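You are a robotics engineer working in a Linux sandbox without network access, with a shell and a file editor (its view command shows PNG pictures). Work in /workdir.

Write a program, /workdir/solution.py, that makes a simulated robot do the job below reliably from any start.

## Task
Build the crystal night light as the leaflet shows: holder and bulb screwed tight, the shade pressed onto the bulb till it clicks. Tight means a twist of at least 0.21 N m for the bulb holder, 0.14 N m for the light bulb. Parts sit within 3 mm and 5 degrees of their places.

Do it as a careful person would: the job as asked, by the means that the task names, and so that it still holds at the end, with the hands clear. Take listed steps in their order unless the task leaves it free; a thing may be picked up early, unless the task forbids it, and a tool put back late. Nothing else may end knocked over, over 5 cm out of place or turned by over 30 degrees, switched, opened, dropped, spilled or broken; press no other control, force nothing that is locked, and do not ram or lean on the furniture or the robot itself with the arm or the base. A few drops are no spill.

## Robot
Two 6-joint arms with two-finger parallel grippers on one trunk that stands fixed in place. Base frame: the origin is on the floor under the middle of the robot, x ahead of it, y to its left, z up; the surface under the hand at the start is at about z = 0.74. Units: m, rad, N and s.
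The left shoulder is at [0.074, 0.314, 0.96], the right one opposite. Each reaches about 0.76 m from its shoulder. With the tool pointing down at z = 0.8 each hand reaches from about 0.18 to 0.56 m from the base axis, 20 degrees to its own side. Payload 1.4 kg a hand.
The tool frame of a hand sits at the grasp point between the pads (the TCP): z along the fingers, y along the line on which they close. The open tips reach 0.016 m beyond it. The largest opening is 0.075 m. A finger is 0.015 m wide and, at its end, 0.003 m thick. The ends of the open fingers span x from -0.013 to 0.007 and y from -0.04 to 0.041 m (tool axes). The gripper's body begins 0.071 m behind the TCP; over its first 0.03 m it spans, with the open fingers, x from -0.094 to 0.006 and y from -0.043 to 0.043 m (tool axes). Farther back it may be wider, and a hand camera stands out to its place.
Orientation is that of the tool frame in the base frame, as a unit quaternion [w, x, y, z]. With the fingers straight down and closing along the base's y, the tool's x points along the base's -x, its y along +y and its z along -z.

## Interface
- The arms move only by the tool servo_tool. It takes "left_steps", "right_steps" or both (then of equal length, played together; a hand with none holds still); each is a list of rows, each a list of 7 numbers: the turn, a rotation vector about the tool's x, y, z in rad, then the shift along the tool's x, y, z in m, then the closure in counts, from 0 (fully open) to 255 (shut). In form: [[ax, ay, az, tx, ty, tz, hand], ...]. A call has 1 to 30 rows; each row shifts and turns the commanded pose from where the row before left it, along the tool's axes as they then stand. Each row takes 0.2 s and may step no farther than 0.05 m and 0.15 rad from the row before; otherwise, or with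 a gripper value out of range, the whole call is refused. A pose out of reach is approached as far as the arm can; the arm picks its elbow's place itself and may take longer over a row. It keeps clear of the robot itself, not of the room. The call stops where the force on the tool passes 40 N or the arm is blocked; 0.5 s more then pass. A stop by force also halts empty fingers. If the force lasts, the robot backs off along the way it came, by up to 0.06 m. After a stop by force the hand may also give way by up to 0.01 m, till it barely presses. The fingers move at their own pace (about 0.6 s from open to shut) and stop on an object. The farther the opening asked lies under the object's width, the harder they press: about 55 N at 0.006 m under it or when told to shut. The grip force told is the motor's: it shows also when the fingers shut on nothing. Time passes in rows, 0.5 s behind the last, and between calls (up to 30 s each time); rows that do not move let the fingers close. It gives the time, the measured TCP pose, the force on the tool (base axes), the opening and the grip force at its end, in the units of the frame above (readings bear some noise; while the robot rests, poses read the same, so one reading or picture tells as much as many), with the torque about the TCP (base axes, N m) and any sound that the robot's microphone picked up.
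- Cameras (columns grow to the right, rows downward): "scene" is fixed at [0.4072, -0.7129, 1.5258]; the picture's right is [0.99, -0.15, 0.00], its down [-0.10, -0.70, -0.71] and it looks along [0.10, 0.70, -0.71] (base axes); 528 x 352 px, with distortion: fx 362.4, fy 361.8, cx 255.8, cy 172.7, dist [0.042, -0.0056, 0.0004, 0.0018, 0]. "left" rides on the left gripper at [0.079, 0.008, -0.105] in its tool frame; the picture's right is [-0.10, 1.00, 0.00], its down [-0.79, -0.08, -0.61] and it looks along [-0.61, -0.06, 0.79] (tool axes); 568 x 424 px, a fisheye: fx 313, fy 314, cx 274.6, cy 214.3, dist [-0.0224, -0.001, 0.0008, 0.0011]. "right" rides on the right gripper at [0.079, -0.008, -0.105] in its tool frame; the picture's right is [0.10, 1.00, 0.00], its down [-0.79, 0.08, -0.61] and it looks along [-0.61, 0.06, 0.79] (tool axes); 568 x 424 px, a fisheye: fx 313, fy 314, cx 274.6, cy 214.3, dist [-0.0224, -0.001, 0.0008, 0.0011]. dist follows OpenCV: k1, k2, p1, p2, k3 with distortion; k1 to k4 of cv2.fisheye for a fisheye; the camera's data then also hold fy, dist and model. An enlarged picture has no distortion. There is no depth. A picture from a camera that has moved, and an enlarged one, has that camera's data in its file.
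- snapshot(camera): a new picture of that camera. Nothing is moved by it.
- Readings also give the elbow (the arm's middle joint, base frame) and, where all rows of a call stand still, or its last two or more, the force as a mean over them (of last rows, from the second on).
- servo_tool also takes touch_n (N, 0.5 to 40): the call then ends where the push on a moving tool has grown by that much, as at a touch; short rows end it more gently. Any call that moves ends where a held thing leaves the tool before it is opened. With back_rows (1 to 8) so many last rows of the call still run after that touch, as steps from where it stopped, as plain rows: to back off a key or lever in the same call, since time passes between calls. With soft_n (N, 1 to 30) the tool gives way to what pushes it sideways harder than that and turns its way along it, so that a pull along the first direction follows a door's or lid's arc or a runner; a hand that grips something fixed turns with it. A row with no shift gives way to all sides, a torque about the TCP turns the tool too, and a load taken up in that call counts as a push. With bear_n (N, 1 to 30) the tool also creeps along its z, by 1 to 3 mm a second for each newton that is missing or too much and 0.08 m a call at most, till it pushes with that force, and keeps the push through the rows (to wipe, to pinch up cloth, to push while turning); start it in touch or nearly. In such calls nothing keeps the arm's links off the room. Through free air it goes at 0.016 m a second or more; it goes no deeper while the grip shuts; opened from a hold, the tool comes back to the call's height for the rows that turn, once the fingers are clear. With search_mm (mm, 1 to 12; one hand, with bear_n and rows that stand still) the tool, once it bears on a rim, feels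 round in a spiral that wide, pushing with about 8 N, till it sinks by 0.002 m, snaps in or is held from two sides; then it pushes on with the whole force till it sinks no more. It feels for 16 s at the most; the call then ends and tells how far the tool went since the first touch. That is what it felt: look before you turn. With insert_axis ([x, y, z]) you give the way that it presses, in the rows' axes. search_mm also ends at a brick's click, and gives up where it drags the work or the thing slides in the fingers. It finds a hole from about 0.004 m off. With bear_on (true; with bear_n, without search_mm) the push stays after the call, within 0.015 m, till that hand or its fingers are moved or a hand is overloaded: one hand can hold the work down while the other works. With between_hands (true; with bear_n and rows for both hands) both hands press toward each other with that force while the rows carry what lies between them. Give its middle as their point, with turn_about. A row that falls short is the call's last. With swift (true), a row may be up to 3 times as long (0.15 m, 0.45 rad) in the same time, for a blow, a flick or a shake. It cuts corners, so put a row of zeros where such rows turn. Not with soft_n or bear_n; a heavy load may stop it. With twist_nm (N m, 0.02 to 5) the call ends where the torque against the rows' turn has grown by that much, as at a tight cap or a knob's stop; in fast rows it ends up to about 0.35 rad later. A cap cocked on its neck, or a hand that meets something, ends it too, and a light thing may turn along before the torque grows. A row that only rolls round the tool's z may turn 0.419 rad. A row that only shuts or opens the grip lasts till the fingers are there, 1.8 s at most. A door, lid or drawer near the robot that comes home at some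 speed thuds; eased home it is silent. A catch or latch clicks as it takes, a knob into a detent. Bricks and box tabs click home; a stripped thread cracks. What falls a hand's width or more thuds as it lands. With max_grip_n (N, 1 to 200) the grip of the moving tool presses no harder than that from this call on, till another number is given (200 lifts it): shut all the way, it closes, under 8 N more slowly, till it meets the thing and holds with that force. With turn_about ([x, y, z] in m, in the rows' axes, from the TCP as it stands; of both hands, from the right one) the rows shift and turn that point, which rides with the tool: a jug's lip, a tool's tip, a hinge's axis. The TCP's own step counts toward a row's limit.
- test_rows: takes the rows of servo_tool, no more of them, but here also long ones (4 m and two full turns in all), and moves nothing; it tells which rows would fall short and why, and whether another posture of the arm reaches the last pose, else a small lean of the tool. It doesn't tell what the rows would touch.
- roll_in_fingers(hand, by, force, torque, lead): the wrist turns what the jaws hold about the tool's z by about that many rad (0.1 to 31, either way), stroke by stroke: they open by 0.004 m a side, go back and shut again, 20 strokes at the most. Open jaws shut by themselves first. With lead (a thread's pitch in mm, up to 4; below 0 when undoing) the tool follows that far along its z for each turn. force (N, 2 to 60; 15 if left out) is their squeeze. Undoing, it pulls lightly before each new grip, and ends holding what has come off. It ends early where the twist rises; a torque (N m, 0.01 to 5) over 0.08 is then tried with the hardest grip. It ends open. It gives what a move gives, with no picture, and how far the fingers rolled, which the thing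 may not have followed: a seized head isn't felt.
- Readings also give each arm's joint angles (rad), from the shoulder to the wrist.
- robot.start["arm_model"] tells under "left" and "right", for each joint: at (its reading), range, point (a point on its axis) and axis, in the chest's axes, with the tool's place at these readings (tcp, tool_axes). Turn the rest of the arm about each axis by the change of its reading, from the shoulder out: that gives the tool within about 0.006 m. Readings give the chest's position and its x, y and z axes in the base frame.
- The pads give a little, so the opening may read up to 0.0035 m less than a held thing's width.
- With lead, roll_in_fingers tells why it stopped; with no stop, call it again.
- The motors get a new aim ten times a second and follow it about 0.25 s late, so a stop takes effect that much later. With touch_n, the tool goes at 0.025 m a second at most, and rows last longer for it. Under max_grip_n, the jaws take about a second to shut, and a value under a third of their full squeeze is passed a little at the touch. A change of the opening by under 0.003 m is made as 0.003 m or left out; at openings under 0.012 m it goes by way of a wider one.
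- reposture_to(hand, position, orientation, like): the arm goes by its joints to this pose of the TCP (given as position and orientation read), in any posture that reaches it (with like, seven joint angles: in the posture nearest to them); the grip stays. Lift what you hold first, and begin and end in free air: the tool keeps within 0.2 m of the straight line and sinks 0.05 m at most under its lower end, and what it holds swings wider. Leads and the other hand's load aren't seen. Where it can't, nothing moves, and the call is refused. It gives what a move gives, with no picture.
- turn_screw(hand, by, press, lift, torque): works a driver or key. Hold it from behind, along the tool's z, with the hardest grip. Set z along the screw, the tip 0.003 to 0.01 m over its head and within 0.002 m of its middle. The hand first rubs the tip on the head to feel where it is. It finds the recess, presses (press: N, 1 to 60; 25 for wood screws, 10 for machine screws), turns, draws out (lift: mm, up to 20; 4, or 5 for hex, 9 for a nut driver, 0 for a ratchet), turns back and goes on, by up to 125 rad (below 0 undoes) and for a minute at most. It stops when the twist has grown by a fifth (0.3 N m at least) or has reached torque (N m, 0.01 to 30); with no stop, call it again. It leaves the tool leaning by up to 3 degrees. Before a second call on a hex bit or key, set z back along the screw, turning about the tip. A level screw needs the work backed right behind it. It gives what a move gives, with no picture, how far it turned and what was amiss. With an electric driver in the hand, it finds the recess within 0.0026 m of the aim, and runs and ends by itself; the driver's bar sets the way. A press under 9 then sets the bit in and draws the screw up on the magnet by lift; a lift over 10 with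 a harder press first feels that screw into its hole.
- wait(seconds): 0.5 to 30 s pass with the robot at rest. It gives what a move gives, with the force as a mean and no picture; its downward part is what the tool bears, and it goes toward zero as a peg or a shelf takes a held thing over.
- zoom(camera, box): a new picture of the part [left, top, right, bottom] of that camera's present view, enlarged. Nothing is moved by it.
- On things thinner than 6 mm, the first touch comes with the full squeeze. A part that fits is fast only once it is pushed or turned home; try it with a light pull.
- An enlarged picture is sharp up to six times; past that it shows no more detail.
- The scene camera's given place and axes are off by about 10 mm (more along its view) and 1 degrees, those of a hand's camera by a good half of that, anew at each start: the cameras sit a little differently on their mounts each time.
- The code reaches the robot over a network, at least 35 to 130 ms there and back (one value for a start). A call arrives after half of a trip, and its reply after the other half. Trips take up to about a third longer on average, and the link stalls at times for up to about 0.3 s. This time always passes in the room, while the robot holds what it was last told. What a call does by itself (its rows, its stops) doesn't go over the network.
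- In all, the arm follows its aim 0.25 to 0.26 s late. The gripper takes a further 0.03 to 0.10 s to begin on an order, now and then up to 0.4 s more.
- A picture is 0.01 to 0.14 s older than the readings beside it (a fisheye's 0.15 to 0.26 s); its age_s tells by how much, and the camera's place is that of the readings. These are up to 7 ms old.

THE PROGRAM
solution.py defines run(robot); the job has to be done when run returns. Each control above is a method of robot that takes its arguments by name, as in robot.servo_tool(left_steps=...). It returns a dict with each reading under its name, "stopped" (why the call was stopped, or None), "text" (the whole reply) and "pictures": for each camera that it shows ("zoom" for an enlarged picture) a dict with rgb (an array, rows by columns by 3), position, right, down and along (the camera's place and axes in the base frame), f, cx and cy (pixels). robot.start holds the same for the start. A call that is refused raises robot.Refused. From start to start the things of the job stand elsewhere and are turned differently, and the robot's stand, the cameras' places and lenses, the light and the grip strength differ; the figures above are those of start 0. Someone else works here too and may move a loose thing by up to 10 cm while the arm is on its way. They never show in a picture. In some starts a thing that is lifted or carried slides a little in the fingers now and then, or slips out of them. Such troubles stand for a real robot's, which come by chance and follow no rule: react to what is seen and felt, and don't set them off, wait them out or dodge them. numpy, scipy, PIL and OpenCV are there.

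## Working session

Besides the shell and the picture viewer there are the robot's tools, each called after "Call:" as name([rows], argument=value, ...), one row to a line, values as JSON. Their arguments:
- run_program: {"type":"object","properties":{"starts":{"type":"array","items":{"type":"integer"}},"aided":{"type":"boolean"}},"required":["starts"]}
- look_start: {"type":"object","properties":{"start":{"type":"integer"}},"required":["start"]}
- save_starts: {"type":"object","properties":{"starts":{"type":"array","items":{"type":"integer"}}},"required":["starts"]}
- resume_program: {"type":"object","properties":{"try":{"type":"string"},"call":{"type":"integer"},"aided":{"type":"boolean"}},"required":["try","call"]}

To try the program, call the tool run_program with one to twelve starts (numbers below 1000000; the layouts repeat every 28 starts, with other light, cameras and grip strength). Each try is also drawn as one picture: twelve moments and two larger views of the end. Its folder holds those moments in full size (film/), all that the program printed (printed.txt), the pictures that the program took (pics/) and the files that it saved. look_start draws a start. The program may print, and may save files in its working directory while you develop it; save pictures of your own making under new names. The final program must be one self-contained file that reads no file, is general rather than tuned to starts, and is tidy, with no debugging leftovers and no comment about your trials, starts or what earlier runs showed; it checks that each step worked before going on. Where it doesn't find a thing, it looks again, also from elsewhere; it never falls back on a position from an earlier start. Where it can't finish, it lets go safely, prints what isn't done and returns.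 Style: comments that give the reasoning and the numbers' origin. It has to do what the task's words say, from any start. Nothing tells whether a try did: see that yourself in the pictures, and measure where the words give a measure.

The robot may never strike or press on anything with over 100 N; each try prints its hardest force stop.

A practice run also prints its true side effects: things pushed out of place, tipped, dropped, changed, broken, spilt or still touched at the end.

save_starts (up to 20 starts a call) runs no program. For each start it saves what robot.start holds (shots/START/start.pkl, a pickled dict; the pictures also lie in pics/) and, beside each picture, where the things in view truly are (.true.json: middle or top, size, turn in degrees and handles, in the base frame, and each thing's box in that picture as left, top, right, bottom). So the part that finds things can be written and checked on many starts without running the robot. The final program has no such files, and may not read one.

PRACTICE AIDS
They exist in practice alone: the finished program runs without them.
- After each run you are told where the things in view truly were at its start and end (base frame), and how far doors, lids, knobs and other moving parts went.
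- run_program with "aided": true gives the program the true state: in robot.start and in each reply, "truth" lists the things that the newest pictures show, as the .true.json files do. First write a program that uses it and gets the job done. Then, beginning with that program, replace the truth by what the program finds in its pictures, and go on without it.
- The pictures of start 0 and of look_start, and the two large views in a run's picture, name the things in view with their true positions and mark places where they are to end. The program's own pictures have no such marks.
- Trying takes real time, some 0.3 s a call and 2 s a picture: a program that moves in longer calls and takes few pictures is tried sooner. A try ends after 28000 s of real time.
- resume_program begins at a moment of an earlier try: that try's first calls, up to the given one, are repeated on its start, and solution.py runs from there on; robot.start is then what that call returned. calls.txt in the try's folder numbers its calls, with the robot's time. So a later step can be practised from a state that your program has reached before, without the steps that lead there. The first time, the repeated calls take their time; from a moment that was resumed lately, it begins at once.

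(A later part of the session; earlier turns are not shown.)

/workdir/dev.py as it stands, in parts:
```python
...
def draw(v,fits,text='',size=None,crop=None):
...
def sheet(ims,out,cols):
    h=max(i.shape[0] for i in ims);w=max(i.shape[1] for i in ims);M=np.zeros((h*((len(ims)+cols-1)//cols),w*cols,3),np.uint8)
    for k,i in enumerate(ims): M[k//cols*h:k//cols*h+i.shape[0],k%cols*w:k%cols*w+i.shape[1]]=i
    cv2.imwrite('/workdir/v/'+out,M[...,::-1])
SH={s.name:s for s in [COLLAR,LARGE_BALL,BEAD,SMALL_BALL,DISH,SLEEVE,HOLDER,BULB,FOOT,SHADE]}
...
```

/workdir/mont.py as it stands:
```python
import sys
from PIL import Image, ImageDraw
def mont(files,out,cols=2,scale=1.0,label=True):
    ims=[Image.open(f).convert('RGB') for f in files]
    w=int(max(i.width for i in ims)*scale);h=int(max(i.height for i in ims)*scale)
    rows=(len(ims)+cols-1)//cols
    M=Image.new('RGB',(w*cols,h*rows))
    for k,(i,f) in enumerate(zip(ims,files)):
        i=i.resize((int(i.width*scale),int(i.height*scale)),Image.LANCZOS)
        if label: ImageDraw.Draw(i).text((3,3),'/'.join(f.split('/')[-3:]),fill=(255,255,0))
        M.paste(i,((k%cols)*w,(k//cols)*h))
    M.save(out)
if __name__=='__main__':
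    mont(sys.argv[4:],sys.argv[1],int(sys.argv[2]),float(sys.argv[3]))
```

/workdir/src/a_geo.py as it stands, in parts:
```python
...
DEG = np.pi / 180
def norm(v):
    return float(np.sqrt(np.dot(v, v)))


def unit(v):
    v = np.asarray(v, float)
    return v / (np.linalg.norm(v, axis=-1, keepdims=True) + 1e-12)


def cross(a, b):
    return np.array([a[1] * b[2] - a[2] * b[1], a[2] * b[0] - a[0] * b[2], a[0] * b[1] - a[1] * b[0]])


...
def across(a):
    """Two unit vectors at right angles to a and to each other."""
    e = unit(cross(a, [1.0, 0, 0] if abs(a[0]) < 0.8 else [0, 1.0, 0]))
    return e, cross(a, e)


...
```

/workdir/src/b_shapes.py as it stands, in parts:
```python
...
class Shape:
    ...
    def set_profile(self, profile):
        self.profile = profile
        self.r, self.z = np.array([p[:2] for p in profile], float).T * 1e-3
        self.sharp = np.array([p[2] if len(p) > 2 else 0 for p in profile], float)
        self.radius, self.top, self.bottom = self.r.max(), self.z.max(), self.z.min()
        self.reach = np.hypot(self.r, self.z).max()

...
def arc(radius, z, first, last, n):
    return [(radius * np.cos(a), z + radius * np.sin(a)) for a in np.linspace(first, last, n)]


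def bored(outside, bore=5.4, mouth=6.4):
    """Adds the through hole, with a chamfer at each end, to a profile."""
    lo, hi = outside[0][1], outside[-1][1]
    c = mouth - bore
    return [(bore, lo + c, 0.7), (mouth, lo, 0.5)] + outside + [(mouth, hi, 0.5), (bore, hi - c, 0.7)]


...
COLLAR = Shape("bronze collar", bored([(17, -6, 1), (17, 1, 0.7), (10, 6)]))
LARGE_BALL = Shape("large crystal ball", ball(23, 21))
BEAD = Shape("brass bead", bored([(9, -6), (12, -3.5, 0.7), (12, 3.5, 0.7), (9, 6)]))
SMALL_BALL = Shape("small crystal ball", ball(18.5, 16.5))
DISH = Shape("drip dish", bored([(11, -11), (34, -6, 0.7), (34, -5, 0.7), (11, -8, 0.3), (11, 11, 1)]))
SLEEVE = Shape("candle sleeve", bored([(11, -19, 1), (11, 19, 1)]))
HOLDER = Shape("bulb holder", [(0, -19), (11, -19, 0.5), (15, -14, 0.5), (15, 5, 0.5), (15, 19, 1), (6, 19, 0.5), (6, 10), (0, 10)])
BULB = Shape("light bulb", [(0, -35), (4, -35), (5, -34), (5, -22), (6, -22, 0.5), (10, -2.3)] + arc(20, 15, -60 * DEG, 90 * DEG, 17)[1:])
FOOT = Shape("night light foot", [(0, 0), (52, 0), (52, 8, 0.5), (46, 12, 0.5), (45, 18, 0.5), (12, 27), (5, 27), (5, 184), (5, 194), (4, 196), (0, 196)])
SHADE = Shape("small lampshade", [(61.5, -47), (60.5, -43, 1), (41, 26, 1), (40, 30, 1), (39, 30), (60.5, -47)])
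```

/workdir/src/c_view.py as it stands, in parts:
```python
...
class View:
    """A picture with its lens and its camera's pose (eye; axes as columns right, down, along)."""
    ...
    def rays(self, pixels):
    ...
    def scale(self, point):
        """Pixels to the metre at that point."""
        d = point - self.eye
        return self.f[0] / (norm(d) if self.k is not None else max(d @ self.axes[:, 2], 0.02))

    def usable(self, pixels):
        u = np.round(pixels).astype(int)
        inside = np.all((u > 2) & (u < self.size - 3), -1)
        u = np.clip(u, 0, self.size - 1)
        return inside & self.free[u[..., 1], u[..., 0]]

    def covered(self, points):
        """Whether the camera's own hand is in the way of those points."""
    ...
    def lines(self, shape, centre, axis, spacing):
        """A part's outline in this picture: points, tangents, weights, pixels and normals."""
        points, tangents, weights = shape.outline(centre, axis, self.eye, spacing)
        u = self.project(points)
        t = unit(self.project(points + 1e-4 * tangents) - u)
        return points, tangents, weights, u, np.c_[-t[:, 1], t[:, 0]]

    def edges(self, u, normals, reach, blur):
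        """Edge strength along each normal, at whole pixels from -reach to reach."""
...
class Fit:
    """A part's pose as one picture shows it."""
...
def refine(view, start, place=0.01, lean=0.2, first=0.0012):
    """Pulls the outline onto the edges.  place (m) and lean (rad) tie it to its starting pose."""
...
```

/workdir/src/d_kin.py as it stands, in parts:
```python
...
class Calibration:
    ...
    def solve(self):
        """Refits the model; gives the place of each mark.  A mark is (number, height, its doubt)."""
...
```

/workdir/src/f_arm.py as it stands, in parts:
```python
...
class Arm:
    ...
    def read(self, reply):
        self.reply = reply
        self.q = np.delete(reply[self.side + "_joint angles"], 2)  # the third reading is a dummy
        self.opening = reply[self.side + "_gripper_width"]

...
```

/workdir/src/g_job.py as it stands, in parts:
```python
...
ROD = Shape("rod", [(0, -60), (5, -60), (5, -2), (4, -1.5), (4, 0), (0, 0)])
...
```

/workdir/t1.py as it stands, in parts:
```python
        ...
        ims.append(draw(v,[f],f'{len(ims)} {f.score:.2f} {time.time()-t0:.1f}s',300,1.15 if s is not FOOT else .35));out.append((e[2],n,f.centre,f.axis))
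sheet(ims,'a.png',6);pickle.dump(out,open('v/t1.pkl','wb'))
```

Call:
run_program(starts=[5,14], aided=true)

```text
start 5: the program ran to its end; ended at 194 s after 140 calls; force stops 0; side effects: none; picture: runs/010_start5/film.png
truly, at the start (base frame, m): night light foot middle [0.426, 0.094, 0.838], turned 46.0 degrees; bronze collar middle [0.524, 0.394, 0.754], turned -17.0 degrees; large crystal ball middle [0.447, 0.344, 0.769], turned -70.0 degrees; brass bead middle [0.293, 0.43, 0.754], turned -107.0 degrees; small crystal ball middle [0.48, 0.259, 0.764], turned 177.0 degrees; drip dish middle [0.26, 0.224, 0.755], turned 35.0 degrees; candle sleeve middle [0.384, 0.426, 0.767], turned 55.0 degrees; bulb holder middle [0.319, -0.328, 0.763], turned 21.0 degrees; light bulb middle [0.273, -0.223, 0.764], turned -134.0 degrees; small lampshade middle [0.414, -0.114, 0.795], turned -111.0 degrees; crystal ball board middle [0.4, 0.344, 0.749], turned -88.0 degrees; lampshade board middle [0.375, -0.213, 0.751], turned -83.0 degrees; folded blue t-shirt middle [0.415, -0.66, 0.771], turned -89.0 degrees; folded blue t-shirt middle [0.425, -0.656, 0.75], turned -91.0 degrees
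truly, at the end (base frame, m): night light foot middle [0.426, 0.094, 0.838], turned 46.0 degrees; bronze collar middle [0.524, 0.394, 0.754], turned -17.0 degrees; large crystal ball middle [0.447, 0.344, 0.769], turned -70.0 degrees; brass bead middle [0.293, 0.43, 0.754], turned -107.0 degrees; small crystal ball middle [0.48, 0.259, 0.764], turned 177.0 degrees; drip dish middle [0.26, 0.224, 0.755], turned 35.0 degrees; candle sleeve middle [0.384, 0.426, 0.767], turned 55.0 degrees; bulb holder middle [0.319, -0.328, 0.763], turned 21.0 degrees; light bulb middle [0.273, -0.223, 0.764], turned -134.0 degrees; small lampshade middle [0.414, -0.114, 0.795], turned -111.0 degrees; folded blue t-shirt middle [0.415, -0.66, 0.771], turned -89.0 degrees; folded blue t-shirt middle [0.425, -0.656, 0.75], turned -91.0 degrees; crystal ball board middle [0.4, 0.344, 0.749], turned -88.0 degrees; lampshade board middle [0.375, -0.213, 0.751], turned -83.0 degrees

start 14: the program ran to its end; ended at 223 s after 146 calls; force stops 0; side effects: none; picture: runs/010_start14/film.png
truly, at the start (base frame, m): night light foot middle [0.508, -0.002, 0.838], turned -106.0 degrees; bronze collar middle [0.281, 0.356, 0.751], turned -6.0 degrees; large crystal ball middle [0.468, 0.169, 0.769], turned -55.0 degrees; brass bead middle [0.388, 0.186, 0.754], turned -4.0 degrees; small crystal ball middle [0.538, 0.325, 0.764], turned 21.0 degrees; drip dish middle [0.441, 0.362, 0.759], turned -137.0 degrees; candle sleeve middle [0.318, 0.132, 0.767], turned 172.0 degrees; bulb holder middle [0.323, -0.374, 0.763], turned 48.0 degrees; light bulb middle [0.363, -0.205, 0.764], turned 160.0 degrees; small lampshade middle [0.515, -0.212, 0.795], turned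 -12.0 degrees; crystal ball board middle [0.428, 0.249, 0.749], turned -81.0 degrees; lampshade board middle [0.401, -0.266, 0.751], turned -85.0 degrees; folded blue t-shirt middle [0.415, -0.76, 0.771], turned -89.0 degrees; folded blue t-shirt middle [0.425, -0.755, 0.75], turned -91.0 degrees
truly, at the end (base frame, m): night light foot middle [0.508, -0.002, 0.838], turned -106.0 degrees; bronze collar middle [0.281, 0.356, 0.751], turned -6.0 degrees; large crystal ball middle [0.468, 0.169, 0.769], turned -55.0 degrees; brass bead middle [0.388, 0.186, 0.754], turned -4.0 degrees; small crystal ball middle [0.538, 0.325, 0.764], turned 21.0 degrees; drip dish middle [0.441, 0.362, 0.759], turned -137.0 degrees; candle sleeve middle [0.318, 0.132, 0.767], turned 172.0 degrees; bulb holder middle [0.323, -0.374, 0.763], turned 48.0 degrees; light bulb middle [0.363, -0.205, 0.764], turned 160.0 degrees; small lampshade middle [0.515, -0.212, 0.795], turned -12.0 degrees; folded blue t-shirt middle [0.415, -0.76, 0.771], turned -89.0 degrees; folded blue t-shirt middle [0.425, -0.755, 0.75], turned -91.0 degrees; lampshade board middle [0.401, -0.266, 0.751], turned -85.0 degrees; crystal ball board middle [0.428, 0.249, 0.749], turned -81.0 degrees
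```

```bash
cd /workdir; cut -c1-130 runs/010_start5/log.txt | grep -v survey | head -95; grep -n -E "leaflet|Trace|Error" runs/010_start*/log.txt
```

```text
4 #0 p dish 0.91/1.00 tilt
4 [-0.    0.2   0.19  0.57  1.53  0.01] [-0.    0.    0.12  0.    0.   -0.09] [-0.08  0.02 -0.  ]
6 [-0.   -0.79  0.61  1.73  0.75  2.93] [ 0.    0.   -0.57 -0.47 -0.16  0.73] [-0.05  0.16 -0.16]
10 tip [ 4.66 -5.8 ]
10 tip [ 9.68 -5.24]
10 [-0.    0.1  -1.01  2.88  1.98  3.1 ] [ 0.    0.   -0.53 -4.19 -2.46  1.43] [0.57 0.28 0.06]
15 [-0.    0.75  0.07  2.04  2.28  3.05] [ 0.    0.   -3.23 -2.68 -2.17  2.18] [ 0.66 -0.41  0.14]
18 [-0.   -0.34  0.98  2.29  2.77  3.08] [ 0.01  0.    1.31 -3.21 -1.96  0.77] [0.72 0.12 0.18]
21 [-0.   -0.58  2.91  1.    3.    3.05] [ 0.01  0.   -4.66 -1.57 -2.11  0.32] [ 0.68 -0.36  0.06]
23 [-0.   -0.37  0.66  3.44  2.68  2.98] [ 0.01  0.01 -7.28 -0.89 -2.33  0.76] [ 0.55 -0.71  0.2 ]
23 night light foot [ 1.5   0.81 -7.88]
23 bronze collar [-3.34  2.65 -8.06]
23 large crystal ball [-2.5   1.93 -7.64]
23 brass bead [-5.36  0.17 -7.6 ]
23 small crystal ball [-1.46  1.83 -7.2 ]
23 drip dish [-1.76 -2.8  -5.54]
23 candle sleeve [-3.24  0.55 -7.06]
26 #8 t foot 0.52/0.75 measure [ 1.72  3.08 -0.36] 0.3103
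29 #9 t foot 0.50/0.73 measure [-0.66 -2.31 -0.84] 0.9625
34 #10 t foot 0.45/0.71 measure [ 1.73 -0.44 -0.94] 0.4403
36 night light foot 0 45 the arm was stopped on its way
40 #11 collar 0.74/1.00 measure [1.92 0.4  3.51] 2.151
42 #12 collar 0.68/1.00 measure [ 1.31 -3.39  0.36] 2.281
47 #13 collar 0.62/1.00 measure [-2.31  5.48 -1.83] 4.586
47 bronze collar 0 45 near
51 #14 l ball 0.91/1.00 measure [ 0.52 -0.94  1.86] 1.62
54 #15 l ball 0.91/1.00 measure [ 1.72 -1.34  0.16] 0.4413
59 #16 l ball 0.89/1.00 measure [-2.12  3.63 -1.87] 0.8821
62 #17 l ball 0.93/1.00 measure [ 0.7  -3.05 -0.1 ] 0.572
66 #18 s bead 0.71/1.00 measure [ 0.32 -2.33  3.95] 1.009
69 #19 s bead 0.68/1.00 measure [ 2.03 -3.08 -0.09] 1.158
73 brass bead -50 35 the arm was stopped on its way
73 brass bead 0 45 out of reach
78 #20 l ball 0.89/1.00 measure [1.76 1.86 1.49] 0.4508
80 #21 l ball 0.92/1.00 measure [-0.44 -3.99  0.44] 0.225
85 #22 l ball 0.89/1.00 measure [-0.22  4.72 -1.81] 1.312
89 #23 l ball 0.87/1.00 measure [-1.09 -2.21 -1.1 ] 0.365
92 drip dish 0 10 the arm was stopped on its way
93 drip dish 50 25 the arm was stopped on its way
93 drip dish -50 35 the arm was stopped on its way
93 drip dish 0 45 out of reach
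97 #24 sleeve 0.81/1.00 measure [ 1.75 -1.4   1.2 ] 0.8961
99 #25 sleeve 0.77/1.00 measure [0.7  0.1  0.05] 1.045
104 #26 sleeve 0.87/1.00 measure [-3.33  2.28 -1.21] 1.44
108 #27 sleeve 0.88/1.00 measure [ 1.31 -2.08 -0.56] 0.6305
113 #28 rod 0.91/0.70 rod [0.77 1.83 2.01] [-0.    0.01  1.  ]
115 #29 rod 0.67/0.71 rod [-4.81 -8.3   7.94] [-0.05 -0.01  1.  ]
115 [-0.   -0.04  1.06  2.67  2.68  2.82] [ 0.01  0.01 -7.98 -1.45 -2.69  1.88] [ 0.48 -0.75  0.01]
119 #30 leaflet
119 #31 leaflet
125 #32 holder 0.60/1.00 tilt
125 #33 t bulb 0.65/1.00 tilt
125 [-0.    0.07 -0.01  0.   -1.37 -0.  ] [ 0.    0.    0.96  0.    0.02 -0.7 ] [-0.08 -0.01 -0.  ]
128 [-0.    0.84 -0.37 -0.4  -1.78  0.71] [ 0.    0.    0.55  0.21  0.06 -1.24] [-0.08 -0.08  0.04]
132 tip [16.71 -9.83]
132 tip [ 3.5  -6.93]
132 [-0.   -0.32  0.35  1.17 -1.77  0.71] [  0.     0.    -4.46   3.68  -5.7  -10.72] [ 0.38 -0.86 -0.88]
137 [-0.   -0.02 -0.62  1.92 -1.71  0.93] [  0.    -0.    -5.8    3.68  -5.77 -10.76] [ 0.35 -0.85 -0.86]
139 [-0.   -0.46 -0.66  2.68 -1.59  0.32] [  0.    -0.    -2.87   3.28  -5.67 -11.38] [ 0.38 -0.59 -0.8 ]
142 [-0.   -0.4   3.84 -1.62 -1.39  0.65] [  0.    -0.    -3.85   4.17  -5.84 -11.81] [ 0.35 -0.8  -0.86]
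144 [-0.   -0.65  1.81  0.61 -1.38  0.57] [  0.     0.    -6.68   4.87  -5.98 -12.  ] [ 0.31 -1.   -0.87]
144 night light foot [-6.24  4.64 -0.18]
144 bulb holder [ 0.72  2.19 -5.8 ]
144 light bulb [-0.56  1.74 -5.59]
144 small lampshade [-2.24  6.07 -6.79]
148 #41 t foot 0.46/0.74 measure [ 3.22 -3.3  -5.07] 1.68
150 #42 t foot 0.53/0.68 measure [-2.37  4.13  3.89] 0.5755
155 #43 t foot 0.54/0.72 measure [ 2.81 -3.94 -5.97] 1.273
156 night light foot 0 45 the arm was stopped on its way
156 bulb holder 0 10 near
156 bulb holder 50 25 near
156 bulb holder -50 35 near
156 bulb holder 0 45 out of reach
156 bulb holder 70 10 near
156 bulb holder -70 10 near
161 #44 t bulb 0.62/1.00 measure [-5.   -4.82  4.61] 4.03
165 #45 t bulb 0.63/1.00 measure [ 1.2  -6.41  2.62] 12.12
165 light bulb -50 35 near
165 light bulb 0 45 out of reach
167 #46 t bulb 0.61/1.00 measure [ 1.18 -0.17  0.94] 1.229
167 light bulb -70 10 near
170 #47 pshade 0.54/0.98 measure [-4.   -5.96  2.74] 1.123
173 #48 pshade 0.61/0.98 measure [2.96 1.   0.33] 1.675
178 #49 pshade 0.50/0.95 measure [-3.9  -0.13 -3.34] 1.995
181 #50 pshade 0.54/0.89 measure [ 8.28  0.15 -0.62] 1.666
186 #51 rod 0.91/0.79 rod [ 0.38 -1.11  3.45] [ 0.01 -0.02  1.  ]
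189 #52 rod 0.77/0.62 rod [ 2.01 -2.22  1.83] [-0.   -0.01  1.  ]
189 [-0.   -0.52  0.88  1.44 -0.65  0.93] [  0.01   0.    -3.38   4.93  -6.04 -11.51] [ 0.28 -1.14 -0.86]
runs/010_start14/log.txt:56:115 #30 leaflet
runs/010_start14/log.txt:57:115 #31 leaflet
runs/010_start5/log.txt:56:119 #30 leaflet
runs/010_start5/log.txt:57:119 #31 leaflet
```

```bash
cd /workdir && grep -E "^[0-9]+ #" runs/010_start14/log.txt | awk '{print $2,$3,$4,$5}' | tail -n +42 | tr '\n' ';'; python3 mont.py v/a.png 4 0.7 runs/010_start5/d0{08,28,31,32,45,48}.jpg runs/010_start14/d0{31,44,45,46,47,50}.jpg
```

```text
#41 t foot 0.39/0.75;#42 t foot 0.44/0.72;#43 t foot 0.46/0.70;#44 t foot 0.46/0.70;#45 holder 0.56/1.00 measure;#46 holder 0.66/1.00 measure;#47 holder 0.80/1.00 measure;#48 holder 0.65/1.00 measure;#49 holder 0.73/1.00 measure;#50 t bulb 0.63/1.00;#51 t bulb 0.62/1.00;#52 t bulb 0.64/1.00;#53 t bulb 0.57/1.00;#54 t bulb 0.67/1.00;#55 pshade 0.61/1.00 measure;#56 pshade 0.60/1.00 measure;#57 pshade 0.50/1.00 measure;#58 pshade 0.54/1.00 measure;#59 rod 0.89/0.68 rod;#60 rod 0.68/0.63 rod;
```

View /workdir/v/a.png

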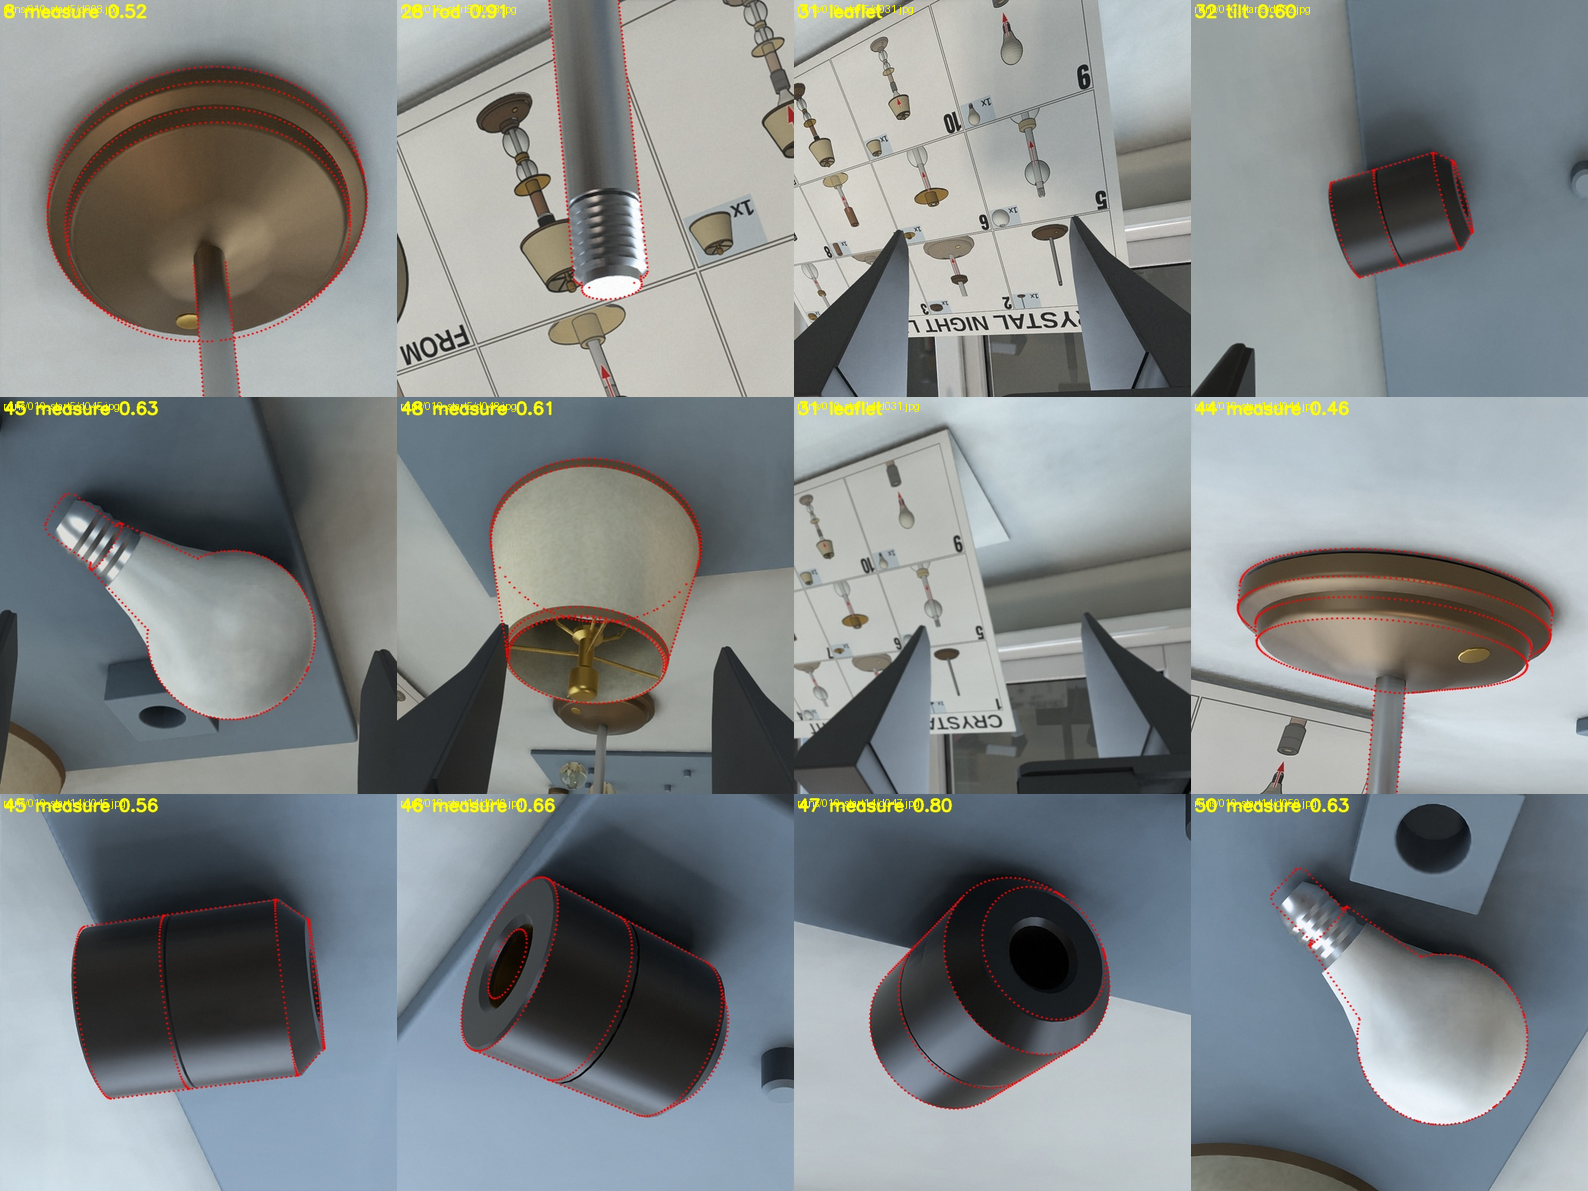

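```bash
cd /workdir && cat >> dev.py <<'E'
def load(run):
    out=[]
    for n,tag,png,d,fits in pickle.load(open(f'/workdir/runs/{run}/data.pkl','rb')):
        out.append((n,tag,png,d,fits))
    return out
def mkview(e):
    n,tag,png,d,fits=e
    pic=dict(rgb=cv2.imdecode(png,1),f=d['f'][0],fy=d['f'][1],cx=d['c'][0],cy=d['c'][1])
    if d['k'] is not None: pic.update(model='fisheye',dist=d['k'])
    v=View(pic,d['eye'],d['axes']);v.q,v.tool,v.opening=d['q'],d['tool'],d['opening'];return v
SH['rod']=ROD
E
cat > t10.py <<'E'
exec(open('dev.py').read())
def bulbp(x):
    a=x[8]*DEG
    return [(0,-35),(x[0],-35),(x[1],x[2]),(x[1],x[3],.3),(x[4],x[5]),(x[6],x[7])]+arc(20,x[9],a,90*DEG,17)
P={
 COLLAR:(lambda x:bored([(17,-6,1),(17,x[0],.7),(x[1],6)],x[2],x[3]),[1,10,5.4,6.4]),
 BEAD:(lambda x:bored([(x[1],-6),(12,-x[0],.7),(12,x[0],.7),(x[1],6)],x[2],x[3]),[3.5,9,5.4,6.4]),
 SLEEVE:(lambda x:bored([(11,-x[0],1),(11,x[0],1)],x[1],x[2]),[19,5.4,6.4]),
 DISH:(lambda x:bored([(11,-11),(34,x[0],.5),(34,x[1],.7),(x[2],x[3],.3),(x[2],11,1)],x[4],x[5]),[-6,-5,11,-8,5.4,6.4]),
 LARGE_BALL:(lambda x:bored(arc(23,0,-np.arcsin(x[0]/23),np.arcsin(x[0]/23),17),x[1],x[2]),[21,5.4,6.4]),
 SMALL_BALL:(lambda x:bored(arc(18.5,0,-np.arcsin(x[0]/18.5),np.arcsin(x[0]/18.5),17),x[1],x[2]),[16.5,5.4,6.4]),
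 HOLDER:(lambda x:[(0,-9),(x[0],-9),(x[0],-18,.5),(x[1],-x[7],.5),(x[2],-x[7],.5),(15,x[3],.5),(15,x[4],.7),(15,x[7],1),(x[5],x[7],.5),(x[6],18,.5),(x[6],9),(0,9)],[5.2,6.2,11,-14,4,8.5,7.3,19]),
 BULB:(bulbp,[4,6.6,-30,-20,7.3,-19,12,-3,-48,14]),
 FOOT:(lambda x:[(0,0),(x[0],0),(x[0],1),(52,1),(52,x[1],.7),(x[2],x[3],.7),(x[4],x[5],.7),(x[6],x[7]),(x[8],x[7]),(x[8],194),(4,196),(0,196)],[50,8,46,12,44,18,12,27,4.8]),
 SHADE:(lambda x:[(61.5,-47),(x[0],x[1],1),(x[2],x[3],1),(x[4],x[5],1),(x[6],x[5],.7),(59.5,-47)],[60.5,-43,41,26,40,30,39]),
 ROD:(lambda x:[(0,-60),(4.8,-60),(4.8,x[0],.7),(x[1],x[0]+.5),(x[1],x[2]),(x[3],0,1),(0,0)],[-13,4.8,-2,3.8]),
}
D=[e for r in ['010_start5','010_start14'] for e in load(r) if e[1] in('measure','rod')]
ims=[]
for shape,(fn,x) in P.items():
    if len(sys.argv)>1 and not any(a in shape.name for a in sys.argv[1:]): continue
    x=np.array(x,float);x0=x.copy()
    V=[(mkview(e),Fit(shape,*e[4][0][1:3])) for e in D if e[4][0][0]==shape.name]
    for pic,n,c,a in pickle.load(open('v/t1.pkl','rb')):
        if n==shape.name and shape not in(HOLDER,FOOT) : V.append((View(pic),Fit(shape,c,a)))
    for it,wd in enumerate([5,5,4,3,3,2,2,1.5,1.5,1.5]):
        shape.set_profile(fn(x));H=np.eye(len(x))/1.0**2;g=np.zeros(len(x))
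        prof=np.c_[shape.r,shape.z];dP=[]
        for k in range(len(x)):
            y=x.copy();y[k]+=.01;dP.append((np.array([p[:2] for p in fn(y)])*1e-3-prof)/.01)
        dP=np.array(dP)
        for i,(v,f) in enumerate(V):
            f=refine(v,f,.01,.2,.001 if it<5 else .0005);V[i]=(v,f)
            if f.score<.42 and it>4: continue
            X,Tn,w,u,n=v.lines(shape,f.centre,f.axis,shape.radius/40);ok=v.usable(u)&~v.covered(X);X,Tn,w,u,n=X[ok],Tn[ok],w[ok],u[ok],n[ok]
            R=int(2.5*wd)+2;G=v.edges(u,n,R,1.);s=np.arange(1-R,R);pk=(G[:,1:-1]>=G[:,:-2])&(G[:,1:-1]>G[:,2:]);m=pk*G[:,1:-1]**2/(G[:,1:-1]**2+.025**2)*np.exp(-.25*(s/wd)**2)
            k=np.argmax(m*G[:,1:-1]**.3,1);ii=np.arange(len(u));a,b,c=G[ii,k],G[ii,k+1],G[ii,k+2];off=s[k]+np.clip(.5*(a-c)/(a-2*b+c-1e-9),-.5,.5)
            pl=unit(np.cross(v.rays(u+off[:,None]*n),Tn));gap=np.sum(pl*(X-v.eye),1);W=w*m[ii,k]*(v.scale(f.centre)/wd)**2*.2
            z=(X-f.centre)@f.axis;out=X-f.centre-z[:,None]*f.axis;r=np.linalg.norm(out,axis=1);out=unit(out)
            A,B=prof,np.roll(prof,-1,0);rz=np.c_[r,z][:,None];t=np.clip(((rz-A)*(B-A)).sum(2)/(((B-A)**2).sum(1)+1e-15),0,1);sg=np.argmin(((A+t[...,None]*(B-A)-rz)**2).sum(2),1);t=t[ii,sg]
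            d=dP[:,sg]*(1-t[:,None])+np.roll(dP,-1,1)[:,sg]*t[:,None]
            Js=(d[...,0]*(pl*out).sum(1)+d[...,1]*(pl@f.axis)).T;Jp=np.c_[pl,np.cross(X-f.centre,pl)@np.array(across(f.axis)).T]
            K=np.linalg.inv(Jp.T@(Jp*W[:,None])+np.diag([1e4]*3+[100]*2));C=Js.T@(Jp*W[:,None])
            H+=Js.T@(Js*W[:,None])-C@K@C.T;g+=Js.T@(W*gap)-C@K@(Jp.T@(W*gap))
        x-=np.linalg.solve(H,g)
    shape.set_profile(fn(x));V=[(v,refine(v,f)) for v,f in V]
    print(shape.name,x,np.sqrt(np.diag(np.linalg.inv(H))),np.array([f.score for v,f in V]))
    for v,f in V[1:3]+V[-2:-1]: ims.append(draw(v,[f],'%.2f'%f.score,330,{FOOT:.3,ROD:.25}.get(shape,1.05)))
sheet(ims,'a.png',6)
E
time python3 t10.py
```

```text
bronze collar [ 1.98 12.02  5.46  6.46] [0.03 0.07 0.02 0.02] [0.95 0.94 0.97 0.93 0.88 0.91 0.96 0.55]
brass bead [4.03 8.89 5.46 6.47] [0.02 0.12 0.02 0.03] [0.92 0.94 0.86 0.92 0.91 0.93]
candle sleeve [18.76  5.53  6.5 ] [0.02 0.02 0.02] [0.82 0.79 0.88 0.9  0.82 0.88 0.87 0.79 0.89 0.82 0.88]
drip dish [-4.12 -4.07 10.88 -8.37  5.4   6.32] [0.06 0.05 0.02 0.12 0.05 0.06] [0.78 0.77 0.79 0.78 0.82 0.76 0.84]
large crystal ball [21.03  5.52  6.53] [0.04 0.03 0.03] [0.92 0.92 0.9  0.93 0.88 0.9  0.84 0.82 0.86 0.89 0.89]
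small crystal ball [16.55  5.6   6.53] [0.03 0.03 0.03] [0.92 0.9  0.9  0.87 0.83 0.87 0.89 0.85 0.63 0.64 0.89 0.9 ]
bulb holder [  5.36   6.34  10.98 -14.84   3.74   7.87   7.29  18.88] [0.05 0.05 0.04 0.04 0.04 0.07 0.06 0.03] [0.87 0.88 0.91 0.87 0.88]
light bulb [  4.2    6.16 -30.88 -20.33   7.64 -18.76  10.38  -9.31 -46.52  12.16] [0.11 0.03 0.21 0.12 0.1  0.22 0.17 0.43 0.5  0.09] [0.86 0.85 0.81 0.86 0.8  0.8  0.86 0.86 0.8 ]
night light foot [51.38  9.37 46.32 10.96 44.14 17.46 13.11 26.96  5.02] [0.04 0.05 0.04 0.07 0.03 0.05 0.94 0.3  0.03] [0.7  0.68 0.7  0.7  0.67 0.65 0.66 0.63 0.68 0.63 0.72 0.69 0.69 0.63]
small lampshade [ 60.04 -43.01  42.16  25.68  39.8   30.01  39.8 ] [0.06 0.13 0.06 0.16 0.07 0.13 0.07] [0.85 0.82 0.47 0.71 0.85 0.8  0.48 0.76 0.82]
rod [-11.45   4.7   -2.44   3.8 ] [0.03 0.01 0.1  0.02] [0.9  0.65 0.94 0.75 0.91 0.72 0.93 0.7 ]
real	0m31.125s
user	0m31.086s
sys	0m0.216s
```

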